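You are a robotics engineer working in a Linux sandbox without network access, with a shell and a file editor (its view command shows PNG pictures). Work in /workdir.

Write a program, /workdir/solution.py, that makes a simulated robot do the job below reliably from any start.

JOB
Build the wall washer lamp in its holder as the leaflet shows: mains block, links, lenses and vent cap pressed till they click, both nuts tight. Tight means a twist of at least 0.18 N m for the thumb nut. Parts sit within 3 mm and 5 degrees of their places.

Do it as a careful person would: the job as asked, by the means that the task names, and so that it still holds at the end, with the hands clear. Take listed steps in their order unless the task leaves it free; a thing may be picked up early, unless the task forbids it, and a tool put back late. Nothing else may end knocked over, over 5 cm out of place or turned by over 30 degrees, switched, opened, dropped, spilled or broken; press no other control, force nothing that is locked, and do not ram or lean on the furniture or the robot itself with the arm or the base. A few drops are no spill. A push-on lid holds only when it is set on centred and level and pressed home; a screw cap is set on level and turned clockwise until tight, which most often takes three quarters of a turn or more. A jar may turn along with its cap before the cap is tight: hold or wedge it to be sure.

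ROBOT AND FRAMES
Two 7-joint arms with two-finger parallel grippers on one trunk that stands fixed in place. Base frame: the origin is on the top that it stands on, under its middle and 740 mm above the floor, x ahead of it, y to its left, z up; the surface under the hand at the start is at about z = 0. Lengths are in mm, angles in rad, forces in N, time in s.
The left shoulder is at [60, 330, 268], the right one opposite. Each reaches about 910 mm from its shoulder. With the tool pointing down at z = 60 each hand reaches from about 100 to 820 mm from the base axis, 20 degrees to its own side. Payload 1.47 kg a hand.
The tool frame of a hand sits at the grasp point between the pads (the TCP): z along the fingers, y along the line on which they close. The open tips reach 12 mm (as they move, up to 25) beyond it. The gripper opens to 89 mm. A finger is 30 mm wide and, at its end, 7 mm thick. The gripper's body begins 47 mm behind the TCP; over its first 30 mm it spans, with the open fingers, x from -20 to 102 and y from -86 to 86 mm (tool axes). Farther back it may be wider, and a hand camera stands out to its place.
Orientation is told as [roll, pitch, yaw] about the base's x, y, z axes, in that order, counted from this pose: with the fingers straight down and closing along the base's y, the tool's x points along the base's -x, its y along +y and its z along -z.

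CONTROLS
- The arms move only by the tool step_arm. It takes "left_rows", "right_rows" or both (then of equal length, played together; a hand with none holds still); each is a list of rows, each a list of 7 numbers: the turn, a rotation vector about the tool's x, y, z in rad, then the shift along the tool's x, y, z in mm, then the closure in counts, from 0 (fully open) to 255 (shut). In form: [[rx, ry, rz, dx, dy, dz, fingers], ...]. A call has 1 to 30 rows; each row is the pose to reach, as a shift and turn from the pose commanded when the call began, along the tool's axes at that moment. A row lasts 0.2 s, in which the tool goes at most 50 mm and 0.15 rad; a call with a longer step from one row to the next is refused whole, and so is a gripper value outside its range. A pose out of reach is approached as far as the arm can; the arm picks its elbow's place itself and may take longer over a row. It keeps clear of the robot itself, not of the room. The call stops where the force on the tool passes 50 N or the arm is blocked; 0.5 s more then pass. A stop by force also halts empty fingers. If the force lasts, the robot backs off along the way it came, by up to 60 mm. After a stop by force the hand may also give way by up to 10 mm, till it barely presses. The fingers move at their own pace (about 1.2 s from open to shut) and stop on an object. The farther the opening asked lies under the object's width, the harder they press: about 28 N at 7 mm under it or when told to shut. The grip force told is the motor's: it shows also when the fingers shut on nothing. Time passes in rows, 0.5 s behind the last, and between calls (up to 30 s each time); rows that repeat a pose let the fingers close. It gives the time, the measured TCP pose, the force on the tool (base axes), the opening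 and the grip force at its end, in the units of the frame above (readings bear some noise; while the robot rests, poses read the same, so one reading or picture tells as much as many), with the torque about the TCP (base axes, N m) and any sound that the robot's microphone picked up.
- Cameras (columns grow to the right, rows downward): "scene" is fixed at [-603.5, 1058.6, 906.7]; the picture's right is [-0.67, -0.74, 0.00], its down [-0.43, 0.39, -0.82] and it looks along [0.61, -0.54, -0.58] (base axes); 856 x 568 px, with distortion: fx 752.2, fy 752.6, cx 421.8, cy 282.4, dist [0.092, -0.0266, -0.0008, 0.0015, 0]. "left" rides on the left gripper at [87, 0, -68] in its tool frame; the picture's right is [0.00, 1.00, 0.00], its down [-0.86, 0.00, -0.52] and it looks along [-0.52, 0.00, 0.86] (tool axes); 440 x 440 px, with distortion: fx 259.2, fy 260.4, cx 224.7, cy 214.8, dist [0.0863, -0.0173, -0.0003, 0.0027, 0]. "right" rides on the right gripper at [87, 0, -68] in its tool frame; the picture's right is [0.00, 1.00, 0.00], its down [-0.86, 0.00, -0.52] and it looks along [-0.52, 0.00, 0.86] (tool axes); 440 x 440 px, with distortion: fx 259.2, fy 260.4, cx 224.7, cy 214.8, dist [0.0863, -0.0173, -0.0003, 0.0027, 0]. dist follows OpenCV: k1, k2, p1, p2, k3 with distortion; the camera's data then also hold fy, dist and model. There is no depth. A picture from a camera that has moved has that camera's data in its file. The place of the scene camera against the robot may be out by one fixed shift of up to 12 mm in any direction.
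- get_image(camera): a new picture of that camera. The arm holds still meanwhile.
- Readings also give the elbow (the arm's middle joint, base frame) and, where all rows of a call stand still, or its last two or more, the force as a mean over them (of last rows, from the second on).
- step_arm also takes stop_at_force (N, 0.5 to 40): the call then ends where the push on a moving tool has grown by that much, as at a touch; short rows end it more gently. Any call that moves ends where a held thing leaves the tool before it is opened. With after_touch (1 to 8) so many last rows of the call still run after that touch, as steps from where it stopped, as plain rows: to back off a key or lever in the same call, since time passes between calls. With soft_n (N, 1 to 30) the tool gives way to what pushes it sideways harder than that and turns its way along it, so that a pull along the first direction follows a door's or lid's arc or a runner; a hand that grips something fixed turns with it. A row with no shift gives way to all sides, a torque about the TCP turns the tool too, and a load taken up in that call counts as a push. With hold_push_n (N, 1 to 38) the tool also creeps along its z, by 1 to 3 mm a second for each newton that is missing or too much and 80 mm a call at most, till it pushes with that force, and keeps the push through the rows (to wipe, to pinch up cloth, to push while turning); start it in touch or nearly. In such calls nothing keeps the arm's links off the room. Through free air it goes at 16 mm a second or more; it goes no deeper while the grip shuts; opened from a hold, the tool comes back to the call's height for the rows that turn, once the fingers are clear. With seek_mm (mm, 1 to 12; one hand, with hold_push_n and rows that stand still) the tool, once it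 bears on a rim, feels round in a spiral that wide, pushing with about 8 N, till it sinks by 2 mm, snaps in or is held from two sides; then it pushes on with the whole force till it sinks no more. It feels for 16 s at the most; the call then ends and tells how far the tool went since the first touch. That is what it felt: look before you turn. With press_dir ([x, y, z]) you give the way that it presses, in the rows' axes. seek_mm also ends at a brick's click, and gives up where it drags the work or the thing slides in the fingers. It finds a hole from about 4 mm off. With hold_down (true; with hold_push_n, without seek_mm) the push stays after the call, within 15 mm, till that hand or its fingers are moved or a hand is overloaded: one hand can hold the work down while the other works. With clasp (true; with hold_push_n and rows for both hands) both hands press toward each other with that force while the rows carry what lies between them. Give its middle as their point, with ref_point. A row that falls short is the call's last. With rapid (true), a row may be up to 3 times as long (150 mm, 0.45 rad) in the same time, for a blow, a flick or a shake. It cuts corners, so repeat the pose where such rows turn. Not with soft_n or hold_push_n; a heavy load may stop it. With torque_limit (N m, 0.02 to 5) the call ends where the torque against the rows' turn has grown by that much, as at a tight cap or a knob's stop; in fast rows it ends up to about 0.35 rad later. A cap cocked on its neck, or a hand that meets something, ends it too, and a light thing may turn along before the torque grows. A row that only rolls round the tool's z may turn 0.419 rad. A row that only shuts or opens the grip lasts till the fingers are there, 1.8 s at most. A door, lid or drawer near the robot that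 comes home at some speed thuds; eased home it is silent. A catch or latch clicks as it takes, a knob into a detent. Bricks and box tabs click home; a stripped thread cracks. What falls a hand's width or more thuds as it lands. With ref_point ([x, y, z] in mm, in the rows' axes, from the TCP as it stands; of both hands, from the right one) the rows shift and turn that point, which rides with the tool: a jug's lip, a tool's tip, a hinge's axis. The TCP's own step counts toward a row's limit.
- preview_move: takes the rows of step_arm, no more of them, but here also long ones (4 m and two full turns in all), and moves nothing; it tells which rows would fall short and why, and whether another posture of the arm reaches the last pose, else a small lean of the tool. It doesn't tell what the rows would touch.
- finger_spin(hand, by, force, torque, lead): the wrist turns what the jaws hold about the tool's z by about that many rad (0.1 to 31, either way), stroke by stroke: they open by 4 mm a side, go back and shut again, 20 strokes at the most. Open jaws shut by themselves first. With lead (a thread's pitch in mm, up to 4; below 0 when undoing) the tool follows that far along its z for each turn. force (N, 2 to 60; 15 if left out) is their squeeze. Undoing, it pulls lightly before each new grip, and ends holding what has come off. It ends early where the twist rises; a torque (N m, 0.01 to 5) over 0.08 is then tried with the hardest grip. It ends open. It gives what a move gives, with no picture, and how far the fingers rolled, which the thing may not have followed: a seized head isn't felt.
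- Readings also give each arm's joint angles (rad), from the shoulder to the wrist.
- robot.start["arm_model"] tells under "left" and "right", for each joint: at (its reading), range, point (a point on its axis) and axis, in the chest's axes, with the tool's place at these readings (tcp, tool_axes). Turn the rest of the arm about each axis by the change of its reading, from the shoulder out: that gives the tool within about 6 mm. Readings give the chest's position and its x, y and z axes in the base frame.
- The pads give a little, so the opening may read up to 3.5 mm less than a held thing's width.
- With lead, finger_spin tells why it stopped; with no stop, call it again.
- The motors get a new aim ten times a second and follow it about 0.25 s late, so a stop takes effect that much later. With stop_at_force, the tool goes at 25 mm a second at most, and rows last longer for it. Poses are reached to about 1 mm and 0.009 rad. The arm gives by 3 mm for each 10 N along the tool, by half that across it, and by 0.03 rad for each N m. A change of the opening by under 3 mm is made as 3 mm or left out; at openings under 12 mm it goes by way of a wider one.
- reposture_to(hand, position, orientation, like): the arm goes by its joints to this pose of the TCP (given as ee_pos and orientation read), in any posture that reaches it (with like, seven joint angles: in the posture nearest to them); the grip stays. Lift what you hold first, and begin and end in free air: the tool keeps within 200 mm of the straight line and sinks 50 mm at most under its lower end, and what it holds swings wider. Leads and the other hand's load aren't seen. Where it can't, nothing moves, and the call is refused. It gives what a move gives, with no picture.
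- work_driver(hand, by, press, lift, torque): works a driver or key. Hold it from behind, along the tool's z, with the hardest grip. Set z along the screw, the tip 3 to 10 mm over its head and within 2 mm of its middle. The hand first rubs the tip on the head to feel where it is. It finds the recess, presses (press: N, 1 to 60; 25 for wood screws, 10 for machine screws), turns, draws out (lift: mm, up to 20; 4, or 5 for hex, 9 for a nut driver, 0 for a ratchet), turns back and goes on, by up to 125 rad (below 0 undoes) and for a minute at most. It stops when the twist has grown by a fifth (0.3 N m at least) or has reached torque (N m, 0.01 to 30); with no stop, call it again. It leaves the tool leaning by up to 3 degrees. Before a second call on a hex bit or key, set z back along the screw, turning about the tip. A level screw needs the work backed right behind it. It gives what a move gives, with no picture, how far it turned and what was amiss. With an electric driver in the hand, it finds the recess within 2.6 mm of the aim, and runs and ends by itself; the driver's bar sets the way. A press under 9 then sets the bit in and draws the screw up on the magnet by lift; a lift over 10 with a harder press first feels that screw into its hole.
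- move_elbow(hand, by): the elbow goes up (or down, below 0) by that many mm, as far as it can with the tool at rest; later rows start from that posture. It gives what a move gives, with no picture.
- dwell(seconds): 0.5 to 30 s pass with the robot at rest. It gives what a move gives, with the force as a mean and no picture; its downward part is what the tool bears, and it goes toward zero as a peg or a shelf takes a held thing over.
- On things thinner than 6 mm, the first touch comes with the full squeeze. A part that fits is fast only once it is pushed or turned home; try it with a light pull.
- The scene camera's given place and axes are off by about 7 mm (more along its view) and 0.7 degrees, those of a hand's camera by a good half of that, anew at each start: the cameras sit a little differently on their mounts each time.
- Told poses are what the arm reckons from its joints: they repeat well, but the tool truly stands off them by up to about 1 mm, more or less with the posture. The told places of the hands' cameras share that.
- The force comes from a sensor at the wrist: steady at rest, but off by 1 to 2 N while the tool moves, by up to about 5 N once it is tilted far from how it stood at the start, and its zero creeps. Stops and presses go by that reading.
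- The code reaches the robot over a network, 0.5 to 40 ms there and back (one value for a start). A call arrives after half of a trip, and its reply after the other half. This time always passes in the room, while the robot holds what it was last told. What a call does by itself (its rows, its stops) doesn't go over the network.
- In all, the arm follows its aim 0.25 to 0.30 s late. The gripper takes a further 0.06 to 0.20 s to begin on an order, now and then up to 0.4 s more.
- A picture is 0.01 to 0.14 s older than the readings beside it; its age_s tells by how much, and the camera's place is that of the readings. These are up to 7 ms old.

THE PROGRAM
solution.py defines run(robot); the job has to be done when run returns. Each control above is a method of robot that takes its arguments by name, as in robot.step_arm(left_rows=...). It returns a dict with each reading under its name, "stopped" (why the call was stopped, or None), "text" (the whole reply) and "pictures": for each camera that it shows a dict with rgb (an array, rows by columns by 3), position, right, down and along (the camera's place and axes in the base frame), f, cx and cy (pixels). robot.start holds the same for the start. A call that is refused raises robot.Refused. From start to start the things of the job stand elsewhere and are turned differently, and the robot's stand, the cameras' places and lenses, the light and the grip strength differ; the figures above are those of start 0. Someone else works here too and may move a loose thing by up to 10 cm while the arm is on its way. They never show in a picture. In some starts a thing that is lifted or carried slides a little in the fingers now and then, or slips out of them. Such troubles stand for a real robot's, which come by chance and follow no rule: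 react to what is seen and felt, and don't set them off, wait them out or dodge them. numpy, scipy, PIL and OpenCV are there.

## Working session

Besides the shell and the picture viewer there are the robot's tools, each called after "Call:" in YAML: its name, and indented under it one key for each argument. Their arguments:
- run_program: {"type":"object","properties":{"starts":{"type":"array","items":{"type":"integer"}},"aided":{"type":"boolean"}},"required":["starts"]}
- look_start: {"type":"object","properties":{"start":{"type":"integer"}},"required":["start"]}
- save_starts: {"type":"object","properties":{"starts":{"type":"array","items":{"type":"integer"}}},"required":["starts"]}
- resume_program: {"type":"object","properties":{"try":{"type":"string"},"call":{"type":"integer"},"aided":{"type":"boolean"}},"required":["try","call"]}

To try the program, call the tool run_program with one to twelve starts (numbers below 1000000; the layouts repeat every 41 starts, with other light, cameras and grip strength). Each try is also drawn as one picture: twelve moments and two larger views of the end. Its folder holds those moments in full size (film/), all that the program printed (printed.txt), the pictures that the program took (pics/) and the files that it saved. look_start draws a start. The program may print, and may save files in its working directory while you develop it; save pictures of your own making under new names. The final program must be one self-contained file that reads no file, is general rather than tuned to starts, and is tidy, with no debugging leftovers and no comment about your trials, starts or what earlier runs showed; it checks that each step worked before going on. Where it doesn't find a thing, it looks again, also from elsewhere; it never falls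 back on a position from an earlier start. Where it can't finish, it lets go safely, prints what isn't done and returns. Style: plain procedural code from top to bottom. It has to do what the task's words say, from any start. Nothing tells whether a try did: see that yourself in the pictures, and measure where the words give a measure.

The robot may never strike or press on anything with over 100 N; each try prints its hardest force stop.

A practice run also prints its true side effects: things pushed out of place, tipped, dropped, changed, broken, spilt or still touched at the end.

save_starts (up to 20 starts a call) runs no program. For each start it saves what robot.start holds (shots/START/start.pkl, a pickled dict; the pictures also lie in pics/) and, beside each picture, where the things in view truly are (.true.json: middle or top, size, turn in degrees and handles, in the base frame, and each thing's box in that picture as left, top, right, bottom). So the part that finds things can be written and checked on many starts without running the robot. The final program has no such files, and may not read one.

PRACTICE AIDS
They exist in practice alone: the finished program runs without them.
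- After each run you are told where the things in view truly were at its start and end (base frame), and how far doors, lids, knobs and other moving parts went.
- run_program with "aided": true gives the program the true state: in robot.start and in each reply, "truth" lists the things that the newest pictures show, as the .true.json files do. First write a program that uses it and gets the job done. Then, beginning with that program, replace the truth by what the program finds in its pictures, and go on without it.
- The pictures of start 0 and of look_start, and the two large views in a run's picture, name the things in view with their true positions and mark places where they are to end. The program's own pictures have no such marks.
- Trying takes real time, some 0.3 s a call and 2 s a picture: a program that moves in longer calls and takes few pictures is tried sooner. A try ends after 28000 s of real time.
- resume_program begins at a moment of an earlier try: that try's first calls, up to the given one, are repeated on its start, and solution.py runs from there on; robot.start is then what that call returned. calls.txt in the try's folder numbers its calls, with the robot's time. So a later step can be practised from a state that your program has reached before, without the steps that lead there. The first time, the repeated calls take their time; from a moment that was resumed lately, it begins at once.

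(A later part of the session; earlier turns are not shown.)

```bash
cd /workdir && ls && wc -l src/* && cat build.sh
```

```text
bench_survey.py
build.sh
cal0.py
cal1.py
cal5.npy
dev.py
ed.py
exp1.py
exp2.py
exp3.py
exp4.py
exp5.py
geo.py
hov.py
ik.py
kin0.py
lab.py
lamps.pkl
mont.py
mos.py
off.py
pics
runs
shots
side.py
sol.py
solution.py
src
start0
stats.py
summ.py
t1.py
t10.py
t2.py
t3.py
t4.py
t5.py
t6.py
t7.py
t8.py
t9.py
v
vt.py
xlib.py
  133 src/1_base.py
  290 src/2_vision.py
   89 src/3_room.py
  269 src/4_arm.py
  198 src/5_find.py
  163 src/6_look.py
  277 src/7_pick.py
  185 src/8_build.py
 1604 total
#!/bin/bash
# ./build.sh            dev build      ./build.sh resume STATE.pkl      ./build.sh final
cd /workdir
if [ "$1" = final ]; then
  cat src/*.py | sed -e '/if not dev_resume(bench):/{n;s/^    //}' | grep -v '#dev$' > solution.py
else
  cat src/*.py dev.py > solution.py
  if [ "$1" = resume ]; then echo "RESUME = '/workdir/$2'" >> solution.py; python3 -c "import pickle;print('call',pickle.load(open('$2','rb'))[0])"; else echo "RESUME = None" >> solution.py; fi
  cp solution.py sol.py
fi
python3 -c "import ast;ast.parse(open('solution.py').read())"
```

```bash
cd /workdir && cat src/1_base.py src/2_vision.py
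```

```text
"""Builds the wall washer lamp in its holder, in the order of the leaflet.

The hand cameras survey the bench and are calibrated on the coloured dots of
the lamp's base. Each part is then measured from close by, picked up, set on
its seat by touch, pressed or screwed home, and checked.

Poses are 4 x 4 matrices in the base frame (mm, rad). A part's frame lies at
the middle of its underside, with x along the lamp once it is built in. A
hand's frame lies at the TCP, with z up the wrist and x toward the camera. The
lamp's frame lies on the bench under the green dot, with x toward the blue dot.
"""
from functools import lru_cache
from itertools import islice, product
from types import SimpleNamespace as Record

import cv2
import numpy as np
from scipy import ndimage
from scipy.optimize import least_squares
from scipy.spatial.transform import Rotation

PI = np.pi


class Failed(Exception):
    """A step did not work."""


# ---------------------------------------------------------------- geometry

def wrap(angle):
    return (angle + PI) % (2 * PI) - PI


def frame(x=0.0, y=0.0, z=0.0, heading=0.0, tilt=0.0, roll=0.0):
    """The pose that is rolled about x, tilted about y, turned about z and then shifted."""
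    (ch, ct, cr), (sh, st, sr) = np.cos([heading, tilt, roll]), np.sin([heading, tilt, roll])
    return np.array([[ch * ct, ch * st * sr - sh * cr, ch * st * cr + sh * sr, x],
                     [sh * ct, sh * st * sr + ch * cr, sh * st * cr - ch * sr, y],
                     [-st, ct * sr, ct * cr, z],
                     [0, 0, 0, 1]])


def inverse(pose):
    return np.linalg.inv(pose)


def place(pose, points):
    return np.asarray(points, float) @ pose[:3, :3].T + pose[:3, 3]


def heading_of(pose):
    return np.arctan2(pose[1, 0], pose[0, 0])


def lean_of(pose):
    return np.arccos(np.clip(pose[2, 2], -1, 1))


def shifted(pose, x=0.0, y=0.0, z=0.0):
    return frame(x, y, z) @ pose


def distance(a, b):
    return np.linalg.norm(a[:2, 3] - b[:2, 3])


def disc(radius, z, x=0.0, y=0.0, count=32):
    angle = np.arange(count) * 2 * PI / count
    return np.c_[x + radius * np.cos(angle), y + radius * np.sin(angle), np.full(count, z)]


def oblong(length, width, z, x=0.0, y=0.0):
    return np.array([[1, 1, 0], [-1, 1, 0], [-1, -1, 0], [1, -1, 0]]) * [length / 2, width / 2, 0] + [x, y, z]


def prism(outline, *levels):
    """A convex body from (size ..., z) levels of a disc or an oblong."""
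    return np.vstack([outline(*level) for level in levels])


# ---------------------------------------------------------------- the lamp and its parts

PLATE, STUD_TOP, LAMP_MIDDLE = 24.0, 83.0, -43.0
DOTS = {"red": -62.0, "green": 0.0, "blue": 62.0}
STUDS = (-191.0, 105.0)
WINDOWS = [x - LAMP_MIDDLE for x in DOTS.values()]


def shape(colour, bodies, marks=(), under=(), turns=1, tipped=()):
    """Convex bodies, outlines on the top and on the underside, how many turns about z look alike
    (0: all), and the tilts and rolls in degrees at which the shape can rest besides upright."""
    points = np.vstack(bodies)
    rests = [frame(0, 0, 0, 0, *np.radians(angles)) for angles in tipped]
    rests = [shifted(rest, *-place(rest, points).mean(0)[:2], -place(rest, points)[:, 2].min()) for rest in rests]
    return Record(colour=colour, bodies=bodies, marks=[*marks, *(mark[::-1] for mark in under)], turns=turns, points=points,
                  rests=[frame()] + rests, height=points[:, 2].max(), radius=np.hypot(*points[:, :2].T).max())


BOX_RESTS, ROUND_RESTS = [(0, 180), (0, 90), (-90, 0)], [(180, 0), (90, 0)]


def module_shape(colour):
    holes = [[disc(2.4, z, -18, 15), disc(2.4, z, 18, -15)] for z in (9, 0)]
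    return shape(colour, [prism(oblong, (50, 42, 0), (50, 42, 9)), prism(disc, (10, 9), (10, 12), (8, 14))],
                 [disc(5.5, 14)] + holes[0], holes[1], 2, BOX_RESTS)


SHAPES = {
    "driver": shape("pale", [prism(oblong, (41, 40, 0, -4), (41, 40, 20.5, -4), (38, 37, 22, -4)),
                             prism(oblong, (8, 40, 0, 20.5), (8, 40, 9, 20.5))],
                    [oblong(6, 12, 9, 21)], [], 1, BOX_RESTS + [(0, -90)]),
    "mains block": shape("orange", [prism(oblong, (16, 36, 0), (16, 36, 17), (14, 34, 18))],
                         [disc(3, 18, 0, y) for y in (-11, 0, 11)], [disc(2.4, 0, 0, y) for y in (-11, 11)], 2, BOX_RESTS),
    "red module": module_shape("red"),
    "green module": module_shape("green"),
    "blue module": module_shape("blue"),
    "link": shape("yellow", [prism(oblong, (20, 16, 0), (20, 16, 13.2), (18.4, 14.4, 14))],
                  [oblong(4, 9, 14)], [oblong(4, 9, 0)], 2, BOX_RESTS),
    "reflector": shape("dark", [prism(disc, (19, 0), (19, 19.5), (18.5, 20))], [disc(16, 20)], [disc(11.7, 0)], 0, ROUND_RESTS),
    "lens": shape("pale", [prism(disc, (19, 4), (19, 12)), prism(disc, (14.5, 0), (14.5, 4)),
                           prism(disc, (13, 12), (9, 14.4), (3, 16))], [], [], 0, ROUND_RESTS),
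    "nut": shape("pale", [prism(disc, (12.7, 6), (12.7, 18)), prism(disc, (8, 0), (8, 6))],
                 [disc(4.1, 18)], [disc(8, 0)], 0, ROUND_RESTS + [(52, 0)]),
    "vent cap": shape("pale", [prism(disc, (11, 0), (11, 13), (8, 16))], [], [disc(5.6, 0)], 0, ROUND_RESTS),
    "cover": shape("plain", [prism(oblong, (320.5, 58, 0), (320.5, 58, 41.4)), prism(disc, (5, 41.4, -90), (5, 50.5, -90))],
                   [disc(15.4, 41.4, x) for x in WINDOWS] + [disc(4.2, 41.4, x) for x in (-148, 148)]),
    "pins": shape(None, [disc(1.8, 7, 0, y) for y in (-11, 11)]),
    "dot": shape(None, [disc(7.7, 0)]),
    "post": shape(None, [prism(oblong, (10, 16, 0), (10, 16, 9))]),
    "stud": shape(None, [disc(4, 0)]),
    "spigot": shape(None, [disc(5, 0)], [disc(2.45, 0)]),
}


# ---------------------------------------------------------------- pictures

def make_view(picture, mount):
    """A picture with its camera, whose told place is corrected by the mount's shift and turn."""
    told = np.eye(4)
    told[:3] = np.column_stack([picture[key] for key in ("right", "down", "along", "position")])
    view = Record(rgb=np.asarray(picture["rgb"], np.float32), told=told, colours=None,
                  focal=np.array([picture["f"], picture.get("fy", picture["f"])]),
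                  centre=np.array([picture["cx"], picture["cy"]]),
                  dist=np.array(picture.get("dist", np.zeros(5)), float))
    view.pose = told @ frame(*mount)
    return view


def project(view, points):
    local = (np.asarray(points, float) - view.pose[:3, 3]) @ view.pose[:3, :3]
    depth = np.maximum(local[..., 2], 1e-3)
    x, y = np.clip(local[..., 0] / depth, -1.3, 1.3), np.clip(local[..., 1] / depth, -1.3, 1.3)
    k1, k2, p1, p2, k3 = view.dist
    r2 = x * x + y * y
    gain = 1 + r2 * (k1 + r2 * (k2 + r2 * k3))
    bent = np.stack([x * gain + 2 * p1 * x * y + p2 * (r2 + 2 * x * x),
                     y * gain + p1 * (r2 + 2 * y * y) + 2 * p2 * x * y], -1)
    return bent * view.focal + view.centre


def on_level(view, points, z):
    """Where the camera's lines of sight through the points meet the level z."""
    eye = view.pose[:3, 3]
    return eye + (points - eye) * ((z - eye[2]) / (points[..., 2] - eye[2]))[..., None]


def sample(image, pixels):
    pixels = np.asarray(pixels, np.float32)
    grid = pixels if pixels.ndim == 3 else pixels[None]
    values = cv2.remap(image, grid[..., 0], grid[..., 1], cv2.INTER_LINEAR, borderMode=cv2.BORDER_REPLICATE)
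    return values if pixels.ndim == 3 else values[0]


def in_picture(view, pixels, margin=2):
    return ((pixels >= margin) & (pixels <= np.array(view.rgb.shape[1::-1]) - 1 - margin)).all(-1)


def in_clear_sight(view, pixels):
    """In the picture and away from the lower edge and corners, which the gripper takes up."""
    x, y = np.moveaxis((pixels - view.centre) / view.focal, -1, 0)
    return in_picture(view, pixels) & (y < np.where(abs(x) > 0.36, 0.19, 0.68))


def ramp(value, low, high):
    return np.clip((value - low) / (high - low), 0, 1)


def colour_maps(view):
    """For each colour name, how much each pixel has that colour (0 to 1)."""
    if view.colours is None:
        hue, saturation, value = cv2.split(cv2.cvtColor(cv2.GaussianBlur(view.rgb, (0, 0), 0.7), cv2.COLOR_RGB2HSV))
        greenish = (abs(hue - 160) < 25) & (saturation > 0.3) & (value > 20)
        mat = [np.median(channel[greenish]) if greenish.mean() > 0.02 else usual
               for channel, usual in ((hue, 160), (saturation, 0.6), (value, 80))]

        def band(low, high):
            off = abs((hue - (low + high) / 2 + 180) % 360 - 180) - (high - low) / 2
            return ramp(off, 3, -3) * ramp(saturation, 0.25, 0.4) * ramp(value, 12, 28)

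        grey = ramp(saturation / mat[1], 0.62, 0.42)
        view.colours = {
            "red": band(-25, 10), "orange": band(11, 33), "yellow": band(34, 70), "blue": band(200, 245),
            "green": band(95, mat[0] - 15) * ramp(value / mat[2], 0.4, 0.7),
            "mat": ramp(abs(hue - mat[0]), 22, 14) * (1 - grey),
            "dark": np.maximum(grey, ramp(value / mat[2], 0.55, 0.35)),
            "plain": grey, "pale": grey * ramp(value / mat[2], 0.55, 0.95), "value": value / mat[2], "saturation": saturation}
    return view.colours


def level_grid(centre, half, step, z):
    """Points of the level z around a centre; columns run along x, rows along y."""
    ticks = np.arange(-int(half / step), int(half / step) + 1) * step
    x, y = np.meshgrid(centre[0] + ticks, centre[1] + ticks)
    return np.dstack([x, y, np.full(x.shape, z)])


def fill_hull(image, points, value=1):
    hull = cv2.convexHull(np.round(np.asarray(points) * 16).astype(np.int32))
    cv2.fillConvexPoly(image, hull, value, shift=4)


# ---------------------------------------------------------------- fitting shapes to pictures

def along_outline(view, corners, spacing=1.5):
    """Points along a closed outline, about a spacing apart in the picture, with their normals there."""
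    pixels = project(view, corners)
    sides = np.roll(pixels, -1, 0) - pixels
    lengths = np.maximum(np.linalg.norm(sides, axis=1), 1e-6)
    ends = np.cumsum(lengths)
    count = int(np.clip(ends[-1] / spacing, 8, 260))
    at = (np.arange(count) + 0.5) * ends[-1] / count
    side = np.searchsorted(ends, at)
    part = 1 - (ends[side] - at) / lengths[side]
    points = corners[side] + (np.roll(corners, -1, 0) - corners)[side] * part[:, None]
    return points, sides[side][:, ::-1] * [1, -1] / lengths[side][:, None]


def marks_in_sight(view, form, pose):
    marks = [place(pose, mark) for mark in form.marks]
    ways = [(view.pose[:3, 3] - mark[0], np.cross(mark[1] - mark[0], mark[2] - mark[1])) for mark in marks]
    return [mark for mark, (sight, outward) in zip(marks, ways)
            if sight @ outward > 0.3 * np.linalg.norm(sight) * np.linalg.norm(outward)]


def model_edges(view, form, pose):
    """The edges that a shape shows in a view: points in its own frame, normals, and which are marks."""
    bodies = [place(pose, body) for body in form.bodies]
    pixels = [project(view, body).astype(np.float32) for body in bodies]
    edges = []
    for body, own in zip(bodies, pixels):
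        points, normals = along_outline(view, body[cv2.convexHull(own, returnPoints=False)[:, 0]])
        free = np.ones(len(points), bool)
        for other in pixels:
            if other is not own:
                hull = cv2.convexHull(other)
                free &= [cv2.pointPolygonTest(hull, tuple(pixel), True) < -0.2 for pixel in project(view, points)]
        edges.append((points[free], normals[free], np.zeros(free.sum(), bool)))
    for mark in marks_in_sight(view, form, pose):
        points, normals = along_outline(view, mark, 1.0)
        edges.append((points, normals, np.ones(len(points), bool)))
    points, normals, marks = (np.concatenate(column) for column in zip(*edges))
    seen = in_picture(view, project(view, points), 4)
    return place(inverse(pose), points[seen]), normals[seen], marks[seen]


def edge_offsets(view, pixels, normals, reach):
    """How far along each normal the nearest strong edge lies, and how distinct it is (0 to 1)."""
    steps = np.arange(-reach - 1, reach + 1.01, 0.5)
    line = pixels[:, None] + normals[:, None] * steps[:, None]
    side = (normals[:, ::-1] * [1, -1])[:, None]
    profile = sum(sample(view.rgb, line + side * k) for k in (-1, 0, 1)) / 3
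    slope = np.linalg.norm(profile[:, 2:] - profile[:, :-2], axis=2)
    before, middle, after = slope[:, :-2], slope[:, 1:-1], slope[:, 2:]
    peak = (middle >= before) & (middle > after)
    merit = peak * np.sqrt(middle) * np.exp(-0.6 * (steps[2:-2] / reach) ** 2)
    best = np.arange(len(pixels)), merit.argmax(1)
    bend = np.minimum(before[best] - 2 * middle[best] + after[best], -1e-3)
    offsets = steps[2:-2][best[1]] + np.clip(0.25 * (before[best] - after[best]) / bend, -0.5, 0.5)
    level = np.linalg.norm(profile[:, 2:-2][best], axis=1)
    return offsets, peak[best] * ramp(middle[best] / (level + 70), 0.025, 0.075)


def fit_edges(view, form, pose, free, reaches=(4, 3, 2, 1.5, 1.5)):
    """Moves a pose along the free ones of (x, y, z, heading) till the shape's edges meet the picture's, whose
    outline may be swollen or shrunk by glare. Returns the pose and the shares of outline and marks that are met."""
    units = np.diag([1, 1, 1, 0.02])[list(free)]
    outline = marks = 0.0
    for reach in reaches:
        points, normals, is_mark = model_edges(view, form, pose)
        if len(points) < 8:
            return pose, 0.0, 0.0
        pivot = frame(*place(pose, [0, 0, form.height / 2]))
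        local = inverse(pivot) @ pose
        pixels = project(view, place(pose, points))
        offsets, distinct = edge_offsets(view, pixels, normals, reach)
        slopes = np.column_stack([((project(view, place(pivot @ frame(*unit) @ local, points)) - pixels)
                                   * normals).sum(1) for unit in units])
        step, glare = np.zeros(len(units)), 0.0
        for width in (reach, reach / 2, reach / 3, reach / 3):
            weights = distinct / (1 + ((offsets - glare * ~is_mark - slopes @ step) / width) ** 2) ** 2
            step = np.linalg.solve(slopes.T * weights @ slopes + 0.2 * np.eye(len(units)),
                                   slopes.T * weights @ (offsets - glare * ~is_mark))
            glare = np.clip((weights * ~is_mark) @ (offsets - slopes @ step) / (weights @ ~is_mark + 2), -0.8, 0.8)
        pose = pivot @ frame(*(step @ units)) @ local
        met = distinct * ramp(abs(offsets - glare * ~is_mark - slopes @ step), 1.4, 0.7)
        outline = met[~is_mark].mean() if (~is_mark).any() else met.mean()
        marks = met[is_mark].mean() if is_mark.any() else outline
    return pose, outline, marks


def pixel_size(view, point):
    return np.linalg.norm(point - view.pose[:3, 3]) / view.focal[0]


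def colour_matches(view, form, guess, reach, headings):
    """For each heading, the pose near the guess at which the shape covers most of its colour and is
    rimmed by least of it: a list of (merit, pose)."""
    step = max(0.7, 0.8 * pixel_size(view, guess[:3, 3]), form.radius / 90)
    middle = place(guess, [0, 0, form.height / 2])
    rim = int(round(max(4 / step, 3)))
    half = int((form.radius * 1.25 + form.height) / step) + rim
    grid = level_grid(middle, reach + half * step, step, middle[2])
    pixels = project(view, grid)
    colour = sample(colour_maps(view)[form.colour], pixels) * in_picture(view, pixels, 0)
    matches = []
    for heading in headings:
        pose = frame(*middle, heading) @ frame(*-middle) @ guess
        inside = np.zeros((2 * half + 1,) * 2, np.uint8)
        for body in form.bodies:
            fill_hull(inside, (on_level(view, place(pose, body), middle[2]) - middle)[:, :2] / step + half)
        around = cv2.dilate(inside, cv2.getStructuringElement(cv2.MORPH_ELLIPSE, (2 * rim + 1,) * 2)) - inside
        for mark in marks_in_sight(view, form, pose):
            fill_hull(inside, (on_level(view, mark, middle[2]) - middle)[:, :2] / step + half, 0)
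        kernel = (inside / inside.sum() - 0.7 * around / max(around.sum(), 1)).astype(np.float32)
        response = cv2.matchTemplate(colour.astype(np.float32), kernel, cv2.TM_CCORR)
        _, merit, _, (column, row) = cv2.minMaxLoc(response)
        matches.append((merit, shifted(pose, *(grid[row + half, column + half] - middle))))
    return matches


def mean_at(view, name, pose, points):
    return float(sample(colour_maps(view)[name], project(view, place(pose, points))).mean())


def shade(view, pose, inner, outer, name="value"):
    """How a colour map at the inner points of a part compares with that at the outer ones."""
    return mean_at(view, name, pose, inner) / max(mean_at(view, name, pose, outer), 0.01)


def likeness(view, kind, pose):
    """Whether an upright part shows what tells this kind, so turned, from things of its size and colour (0 to 1)."""
    if kind == "driver":
        pad = sample(view.rgb, project(view, place(pose, oblong(1, 5, 9, 22)))).mean(0)
        return ramp((pad[0] - pad[2]) / (pad.max() + 20), -0.05, 0.15)
    if kind == "link":
        return ramp(shade(view, pose, oblong(0.5, 5, 14), oblong(12, 5, 14)), 0.95, 0.7)
    if kind == "nut":
        return ramp(shade(view, pose, disc(1.5, 18), disc(8, 18)), 0.95, 0.7)
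    if kind == "vent cap":
        return ramp(shade(view, pose, disc(1.5, 16), disc(7.5, 16)), 0.7, 0.95)
    if kind == "lens":
        return ramp(mean_at(view, "value", pose, np.vstack([disc(4, 15), disc(16, 12)])), 1.3, 1.8)
    if kind == "reflector":
        return ramp(mean_at(view, "value", pose, disc(17.8, 20)), 1.5, 1.1)
    if kind.endswith("module"):
        return ramp(mean_at(view, "plain", pose, disc(7.8, 14)), 0.05, 0.4)
    return 1.0


def shows_top(view, kind, pose):
    """Whether, seen from close by, a part in this upright pose shows its top and not its underside (0 to 1)."""
    if kind == "mains block":
        return ramp(mean_at(view, "pale", pose, np.vstack([disc(1.8, 18, 0, y, 8) for y in (-11, 0, 11)])), 0.1, 0.4)
    if kind == "link":
        strips, rim = (np.vstack([oblong(length, width, 14) for length in (12, 13, 14)]) for width in (7, 13.2))
        return ramp(shade(view, pose, strips, rim, "saturation"), 0.98, 0.93)
    if kind == "reflector":
        return ramp(shade(view, pose, disc(15.5, 20), disc(11, 20)), 0.7, 1.4)
    if kind == "lens":
        return ramp(shade(view, pose, np.vstack([disc(8, 15), disc(11, 13)]), disc(16.5, 12)), 0.985, 0.955)
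    if kind == "nut":
        return ramp(mean_at(view, "plain", pose, disc(6.2, 18)), 0.3, 0.7)
    return likeness(view, kind, pose)


def locate(view, kind, guess, reach, headings=None):
    """Looks for a part that rests as in the guess, within reach of it. Returns (merit from 0 to 1, pose)."""
    form = SHAPES[kind]
    turns = form.turns if abs(guess[2, 2]) > 0.999 else 1
    if headings is None:
        headings = np.arange(0, 2 * PI / turns - 1e-6, min(PI / 18, 6 / form.radius)) if turns else np.zeros(1)
    matches = colour_matches(view, form, guess, reach, headings)
    best, tried = (0.0, guess), []
    for index in np.argsort([-merit for merit, _ in matches]):
        cover, pose = matches[index]
        turn = headings[index] * turns
        if cover < 0.2 or any(abs(wrap(turn - other)) < 0.8 * turns for other in tried):
            continue
        tried.append(turn)
        pose, outline, marks = fit_edges(view, form, pose, (0, 1, 3) if turns else (0, 1))
        merit = ramp(cover, 0.1, 0.7) * (marks + (0.4 if form.colour == "dark" else 0.7) * (outline - marks))
        merit *= 0.5 + 0.5 * likeness(view, kind, pose) if guess[2, 2] > 0.999 else 1
        if merit > best[0]:
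            best = merit, pose
    return best


def identify(view, kind, point, reach, expected=None):
    """Looks for a part that may rest on any face, favouring the pose that is expected. Returns (merit, pose)."""
    form, fits = SHAPES[kind], []
    guesses = [(frame(*point) @ rest, None, 1.0) for rest in form.rests]
    for guess, headings, favour in guesses + [(expected, np.linspace(-0.3, 0.3, 5), 1.12)] * (expected is not None):
        merit, pose = locate(view, kind, guess, reach, headings)
        if pose[2, 2] > 0.999:
            merit *= 0.6 + 0.4 * shows_top(view, kind, pose)
        elif pose[2, 2] < -0.999:
            merit *= 1 - 0.4 * shows_top(view, kind, pose @ frame(0, 0, form.height, roll=PI))
        else:
            merit *= 0.9
        fits.append((merit * favour, merit, pose))
    note("identify", kind, [(round(np.degrees(lean_of(pose))), merit) for _, merit, pose in fits])  #dev
    return max(fits, key=lambda fit: fit[0])[1:]
```

```bash
cd /workdir && cat src/3_room.py src/4_arm.py
```

```text
# ---------------------------------------------------------------- obstacles

def block(pose, length, width, height, rounding=0.0):
    """A box that stands on the pose, with its upright edges rounded."""
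    half = np.array([length, width, height]) / 2
    return Record(centre=place(pose, [0, 0, half[2]]), axes=pose[:3, :3], half=half, rounding=rounding,
                  extent=abs(pose[:3, :3]) @ half)


def pillar(pose, radius, height):
    return block(pose, 2 * radius, 2 * radius, height, radius)


def shape_blocks(form, pose):
    blocks = []
    for body in form.bodies:
        low, high = body.min(0), body.max(0)
        foot = pose @ frame(*(low + high)[:2] / 2, low[2])
        blocks.append(block(foot, *(high - low), (high - low)[0] / 2 if len(body) > 16 else 0.0))
    return blocks


def robot_blocks(arms):
    """The mast between the arms and the arms' columns with their flanges."""
    blocks = [pillar(frame(), 55, 700)]
    for arm in arms:
        blocks += [pillar(frame(*arm.shoulder[:2]), 48, 330), pillar(frame(*arm.shoulder[:2]), 63, 12)]
    return blocks


def lamp_blocks(lamp):
    return ([block(lamp @ frame(LAMP_MIDDLE), 356, 94, PLATE), block(lamp @ frame(LAMP_MIDDLE), 280, 42, PLATE + 18)]
            + [pillar(lamp @ frame(x), 7, STUD_TOP) for x in STUDS])


def low_obstacles(bench, besides=None):
    """The lamp as far as it is built, and the loose parts."""
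    blocks = [] if bench.lamp is None else lamp_blocks(bench.lamp)
    for part in bench.built + bench.loose:
        if part is not besides:
            blocks += shape_blocks(SHAPES[part.kind], part.pose)
    return blocks


def gap(obstacles, points, enough=30.0):
    """The least distance from the points to the obstacles, negative inside one."""
    least, low, high = enough, points.min(0), points.max(0)
    for obstacle in obstacles:
        near, far = obstacle.centre - obstacle.extent - least, obstacle.centre + obstacle.extent + least
        if (far < low).any() or (near > high).any():
            continue
        close = points[((points > near) & (points < far)).all(1)]
        if len(close):
            out = abs((close - obstacle.centre) @ obstacle.axes) - obstacle.half
            flat = out[:, :2] + obstacle.rounding
            side = np.hypot(*np.maximum(flat, 0).T) + np.minimum(flat.max(1), 0) - obstacle.rounding
            apart = np.hypot(np.maximum(side, 0), np.maximum(out[:, 2], 0)) + np.minimum(np.maximum(side, out[:, 2]), 0)
            least = min(least, apart.min())
            if least < 0:
                break
    return least


def box_surface(x, y, z, spacing):
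    """Points on the faces of the box that spans the three ranges."""
    ticks = [np.linspace(low, high, int(np.ceil((high - low) / spacing)) + 1) for low, high in (x, y, z)]
    points = np.stack(np.meshgrid(*ticks), -1).reshape(-1, 3)
    return points[(points == [x[0], y[0], z[0]]).any(1) | (points == [x[1], y[1], z[1]]).any(1)]


def tip_length(opening):
    """How far the fingertips reach beyond the TCP."""
    return np.interp(opening, [0, 19, 33, 44, 54, 68, 88.8], [24.7, 25.1, 24.7, 23.8, 22.3, 19.3, 12.2])


@lru_cache(maxsize=None)
def hand_points(opening):
    """Points on the fingers, the gripper's body, the camera and the wrist, in the hand's frame."""
    half, tip = opening / 2, -tip_length(opening)
    finger = np.vstack([box_surface((-15, 15), (half, half + 7), (tip, tip + 10), 7),
                        box_surface((-15, 15), (half, half + 13), (tip + 10, 20), 10),
                        *(box_surface((-16, 16), (half, min(half + out, 86)), (z, z + 12), 16)
                          for out, z in ((24, 20), (40, 32), (54, 44), (54, 62)))])
    body = np.vstack([box_surface((-37, 37), (-54, 54), (47, 120), 19), box_surface((-60, -37), (-30, 30), (80, 120), 20),
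                      box_surface((76, 110), (-14, 14), (64, 98), 12), box_surface((37, 110), (-20, 20), (98, 125), 20),
                      *(disc(48, z, count=16) for z in range(130, 300, 28))])
    return np.vstack([finger, finger * [1, -1, 1], body])


# ---------------------------------------------------------------- moving the arms

WIDE_OPEN, TRAVEL_HEIGHT = 88.8, 56.0
CAMERA_AHEAD, CAMERA_UP, CAMERA_TILT = 87.0, 68.0, 0.545
UPPER_ARM, FOREARM, WRIST_OFFSET, HAND_LENGTH = 297.7, 351.2, 76.0, 247.0


def make_arm(bench, name, side):
    shoulder = np.add(bench.reply["chest position"], bench.reply["arm_model"][name]["point"][0])
    return Record(bench=bench, name=name, side=side, shoulder=shoulder, mount=np.zeros(6),
                  opening=WIDE_OPEN, held=None, parked=False, dead_ends=[])


def reading(arm, name):
    return np.float64(arm.bench.reply[f"{arm.name}_{name}"])


def hand_pose(arm):
    roll, pitch, yaw = reading(arm, "orientation")
    return frame(*reading(arm, "ee_pos"), yaw, pitch, roll) @ frame(heading=PI)


def angles_of(pose):
    return Rotation.from_matrix(pose[:3, :3]).as_euler("ZYX")


def polar(arm, pose):
    """A hand's pose as bearing and distance from its arm's column, height, wrist turn, tilt and roll."""
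    x, y = pose[:2, 3] - arm.shoulder[:2]
    heading, tilt, roll = angles_of(pose)
    bearing = np.arctan2(y, x)
    return np.array([bearing, np.hypot(x, y), pose[2, 3], wrap(heading - bearing), tilt, roll])


def from_polar(arm, bearing, radius, z, turn=0.0, tilt=0.0, roll=0.0):
    x, y = arm.shoulder[:2] + radius * np.array([np.cos(bearing), np.sin(bearing)])
    return frame(x, y, z, bearing + turn, tilt, roll)


def wrist_of(arm, pose):
    """From the shoulder to the wrist joint."""
    up = pose[:3, 2]
    top = pose[:3, 3] + HAND_LENGTH * up - arm.shoulder
    outward = top * [1, 1, 0] - up * (top[:2] @ up[:2])
    return top - WRIST_OFFSET * outward / np.linalg.norm(outward)


def reach_left(arm, pose, nearest=105):
    """About how many mm the arm has to spare in this pose; negative where it is out of reach,
    folds too tightly, or comes too near the mast or the other arm's column."""
    wrist = wrist_of(arm, pose)
    span = np.linalg.norm(wrist)
    x, y = pose[:2, 3] - arm.shoulder[:2]
    turn = wrap(heading_of(pose) - np.arctan2(y, x))
    line = place(pose, [0, 0, HAND_LENGTH])[:2] - arm.shoulder[:2]
    posts = np.array([[0, 0], arm.shoulder[:2] * [1, -1]]) - arm.shoulder[:2]
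    apart = np.linalg.norm(posts - np.clip(posts @ line / (line @ line), 0, 1)[:, None] * line, axis=1) - [108, 195]
    return min(span - nearest, 644 - span, np.hypot(*wrist[:2]) - 40, 150 * (2.45 - abs(turn)), *apart)


def easy_posture(arm, pose):
    """Joint angles near the pose with the elbow upright over the line to the hand."""
    wrist = wrist_of(arm, pose)
    span = np.linalg.norm(wrist)
    lift = np.arccos(np.clip((UPPER_ARM ** 2 + span ** 2 - FOREARM ** 2) / (2 * UPPER_ARM * span), -1, 1))
    bend = np.arccos(np.clip((span ** 2 - UPPER_ARM ** 2 - FOREARM ** 2) / (2 * UPPER_ARM * FOREARM), -1, 1))
    shoulder, elbow = np.arccos(wrist[2] / span) - lift - 0.177, bend + 0.4
    bearing, _, _, turn, _, _ = polar(arm, pose)
    return [-arm.side * bearing, shoulder, 0.0, elbow, 0.0, PI - shoulder - elbow, arm.side * turn]


def reposture(arm, pose):
    """Goes by the joints to a pose high above the bench. Returns whether the robot found a way."""
    orientation = angles_of(pose @ frame(heading=PI))[::-1]
    try:
        arm.bench.reply = arm.bench.robot.reposture_to(
            hand=arm.name, position=pose[:3, 3].tolist(), orientation=orientation.tolist(),
            like=[float(angle) for angle in easy_posture(arm, pose)])
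    except arm.bench.robot.Refused:
        return False
    return True


def has_hold(arm):
    return abs(reading(arm, "grip_width") - arm.held.width) < 4.5


def rows_to(arm, poses):
    closure = int(np.clip(round(255 * (1 - arm.opening / WIDE_OPEN)), 0, 255))
    steps = inverse(hand_pose(arm)) @ np.array(poses)
    turns = Rotation.from_matrix(steps[:, :3, :3]).as_rotvec()
    for before, turn in zip(turns, turns[1:]):
        if before @ turn < -2:
            turn *= 1 - 2 * PI / np.linalg.norm(turn)
    moves = np.c_[turns, steps[:, :3, 3]] * [1, -1, -1, 1, -1, -1]
    return {f"{arm.name}_rows": [move + [closure] for move in moves.tolist()]}


def can_follow(arm, poses):
    """Whether the robot itself expects the hand to get through these poses."""
    reply = arm.bench.robot.preview_move(**rows_to(arm, poses))
    if "fall short" in reply["text"]: note("preview", polar(arm, poses[-1]), reply["text"][-200:])  #dev
    return "fall short" not in reply["text"]


def play(arm, poses, **options):
    """Moves the hand through the poses, one row for each. Returns why it was stopped, if it was."""
    for first in range(0, len(poses), 22):
        reply = arm.bench.reply = arm.bench.robot.step_arm(**rows_to(arm, poses[first:first + 22]), **options)
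        arm.bench.heard += " ".join(line for line in reply["text"].splitlines() if line.startswith("heard"))
        if arm.held and not has_hold(arm):
            kind, arm.held, arm.bench.lost = arm.held.kind, None, hand_pose(arm)
            arm.bench.fallen.add(kind)
            note("DROP", kind, hand_pose(arm)[:3, 3], reading(arm, "grip_width"), reply["stopped"])  #dev
            raise Failed(f"the {kind} left the fingers")
        if reply["stopped"]:
            return reply["stopped"]
    return None


def set_opening(arm, opening):
    arm.opening = min(opening, WIDE_OPEN)
    play(arm, [hand_pose(arm)] * 2)


def turn_between(a, b):
    return np.arccos(np.clip((np.trace(a[:3, :3].T @ b[:3, :3]) - 1) / 2, -1, 1))


def arc(arm, start, end, bulge=0.0, stride=40.0):
    """Poses from start to end, a stride apart at most, that swing round the arm's column."""
    first, last = polar(arm, start), polar(arm, end)

    def at(parts):
        return [from_polar(arm, *(first + (last - first) * t + [0, bulge * np.sin(PI * t), 0, 0, 0, 0])) for t in parts]

    coarse = at(np.linspace(0, 1, 9))
    pace = max(max(np.linalg.norm(b[:3, 3] - a[:3, 3]) / stride, turn_between(a, b) / (0.13 * stride / 40))
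               for a, b in zip(coarse, coarse[1:]))
    steps = np.r_[0.5, np.ones(int(8 * pace)), 0.5]
    return at(np.cumsum(steps) / steps.sum())


def carried_points(arm):
    opening = max(arm.opening, reading(arm, "grip_width"))
    points = hand_points(int(round(opening)))
    if arm.held:
        hull = SHAPES[arm.held.kind].points
        points = np.vstack([points, place(arm.held.in_hand, box_surface(*zip(hull.min(0), hull.max(0)), 9))])
    return points


def is_free(bench, poses, points, room, besides=None):
    """Whether the points keep this much room from the bench and what lies on it, in all the poses."""
    cloud = np.vstack([place(pose, points) for pose in poses])
    return (cloud[:, 2].min() > room and gap(bench.tall, cloud, 1) > 0
            and gap(low_obstacles(bench, besides), cloud, room + 1) > room)


def at_least(pose, z):
    return shifted(pose, z=max(z - pose[2, 3], 0))


def free_ways(arm, goal):
    """Free ways to the goal, lowest first, as legs: straight up, round the column, straight down."""
    start, points = hand_pose(arm), carried_points(arm)
    for level in min(start[2, 3], goal[2, 3]) + np.r_[0:120:15, 120:390:45]:
        rise, fall = at_least(start, level), at_least(goal, level)
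        if min(place(pose, points)[:, 2].min() for pose in (rise, fall)) < TRAVEL_HEIGHT \
                or not is_free(arm.bench, [fall], points, 10):
            continue
        for bulge in (0, 70, -70):
            poses = arc(arm, rise, fall, bulge, 18)
            if min(reach_left(arm, pose) for pose in poses) > min(reach_left(arm, start), 0) - 4 \
                    and is_free(arm.bench, poses, points, 10):
                yield [(start, rise, 0), (rise, fall, bulge), (fall, goal, 0)]


def go(arm, goal, onward=()):
    """Takes a free way to the goal, if there is one after which the onward poses are in reach too."""
    for legs in islice(free_ways(arm, goal), 3):
        swing = arc(arm, *legs[1])
        if can_follow(arm, [legs[1][0]] + swing[::len(swing) // 16 + 1] + [legs[1][1], goal, *onward]):
            break
    else:
        return False
    for start, end, bulge in legs:
        if np.linalg.norm(end[:3, 3] - start[:3, 3]) > 0.5 or turn_between(start, end) > 0.01:
            stopped = play(arm, arc(arm, start, end, bulge, 30 if arm.held else 42) + [end])
            if stopped or np.linalg.norm(hand_pose(arm)[:3, 3] - end[:3, 3]) > 6:
                raise Failed(f"the {arm.name} hand did not get through ({stopped})")
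    return True


def straighten(arm, bearing):
    """Takes the hand high over the bench near this bearing, with the elbow over the line to it."""
    note("straighten", arm.name, reading(arm, "joint angles"))  #dev
    here, bearing = (arm.side * max(arm.side * angle, -1.1) for angle in (polar(arm, hand_pose(arm))[0], bearing))
    if not go(arm, from_polar(arm, here, 320, 330)):
        rise(arm, max(200 - hand_pose(arm)[2, 3], 1))
    for between in np.linspace(here, bearing, int(abs(bearing - here) / 1.3) + 2)[1:]:
        reposture(arm, from_polar(arm, between, 320, 330))


def parking_pose(arm):
    return from_polar(arm, arm.side * 1.15, 320, 330)


def park(arm):
    if not arm.parked and (not go(arm, parking_pose(arm)) or abs(reading(arm, "joint angles")[2]) > 0.3):
        straighten(arm, arm.side * 1.15)
    arm.parked = True


def ruled_out(arm, pose):
    """Whether the arm has already failed to get to much the same pose."""
    return any(np.linalg.norm(pose[:3, 3] - other[:3, 3]) < 25 and turn_between(pose, other) < 0.2 for other in arm.dead_ends)


def reaches(arm, goal, *onward):
    """Takes the hand to the goal through free air, with the other arm out of the way. Returns whether it found a way."""
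    for other in arm.bench.arms:
        if other is not arm:
            park(other)
    arm.parked = False
    bearing, radius = polar(arm, goal)[:2]
    askew = abs(reading(arm, "joint angles")[2]) + abs(bearing - polar(arm, hand_pose(arm))[0]) / 2
    if (radius > 240 or askew < 0.8 or arm.held) and go(arm, goal, onward):
        return True
    if askew > 0.3:
        straighten(arm, bearing)
        if go(arm, goal, onward):
            return True
    arm.dead_ends += [goal, *onward]
    return False


def travel(arm, goal, *onward):
    if not reaches(arm, goal, *onward):
        raise Failed(f"the {arm.name} hand has no free way")


def settle(arm, goal, within=0.3, lever=40.0):
    """Corrects the hand's pose till it is off sideways by less than this, also at the lever's end."""
    for _ in range(5):
        pose = hand_pose(arm)
        tips = place(pose, [0, 0, -25]) - place(goal, [0, 0, -25])
        twist = lever * abs(wrap(heading_of(pose) - heading_of(goal)))
        if max(np.hypot(*tips[:2]), twist, abs(tips[2]) / 3, 25 * turn_between(pose, goal)) < within:
            return
        play(arm, [goal] * 2)


def lower(arm, depth, force=4.0, stride=1.0):
    """Goes straight down by the depth or till the hand touches something. Returns whether it did."""
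    pose = hand_pose(arm)
    steps = np.linspace(0, depth, min(int(np.ceil(abs(depth) / stride)), 22) + 1)[1:]
    return play(arm, [shifted(pose, z=-step) for step in steps], stop_at_force=force) is not None


def rise(arm, height, stride=12.0):
    pose = hand_pose(arm)
    play(arm, [shifted(pose, z=step) for step in np.linspace(0, height, int(np.ceil(height / stride)) + 1)[1:]])


def take_view(arm):
    return make_view(arm.bench.robot.get_image(camera=arm.name)["pictures"][arm.name], arm.mount)
```

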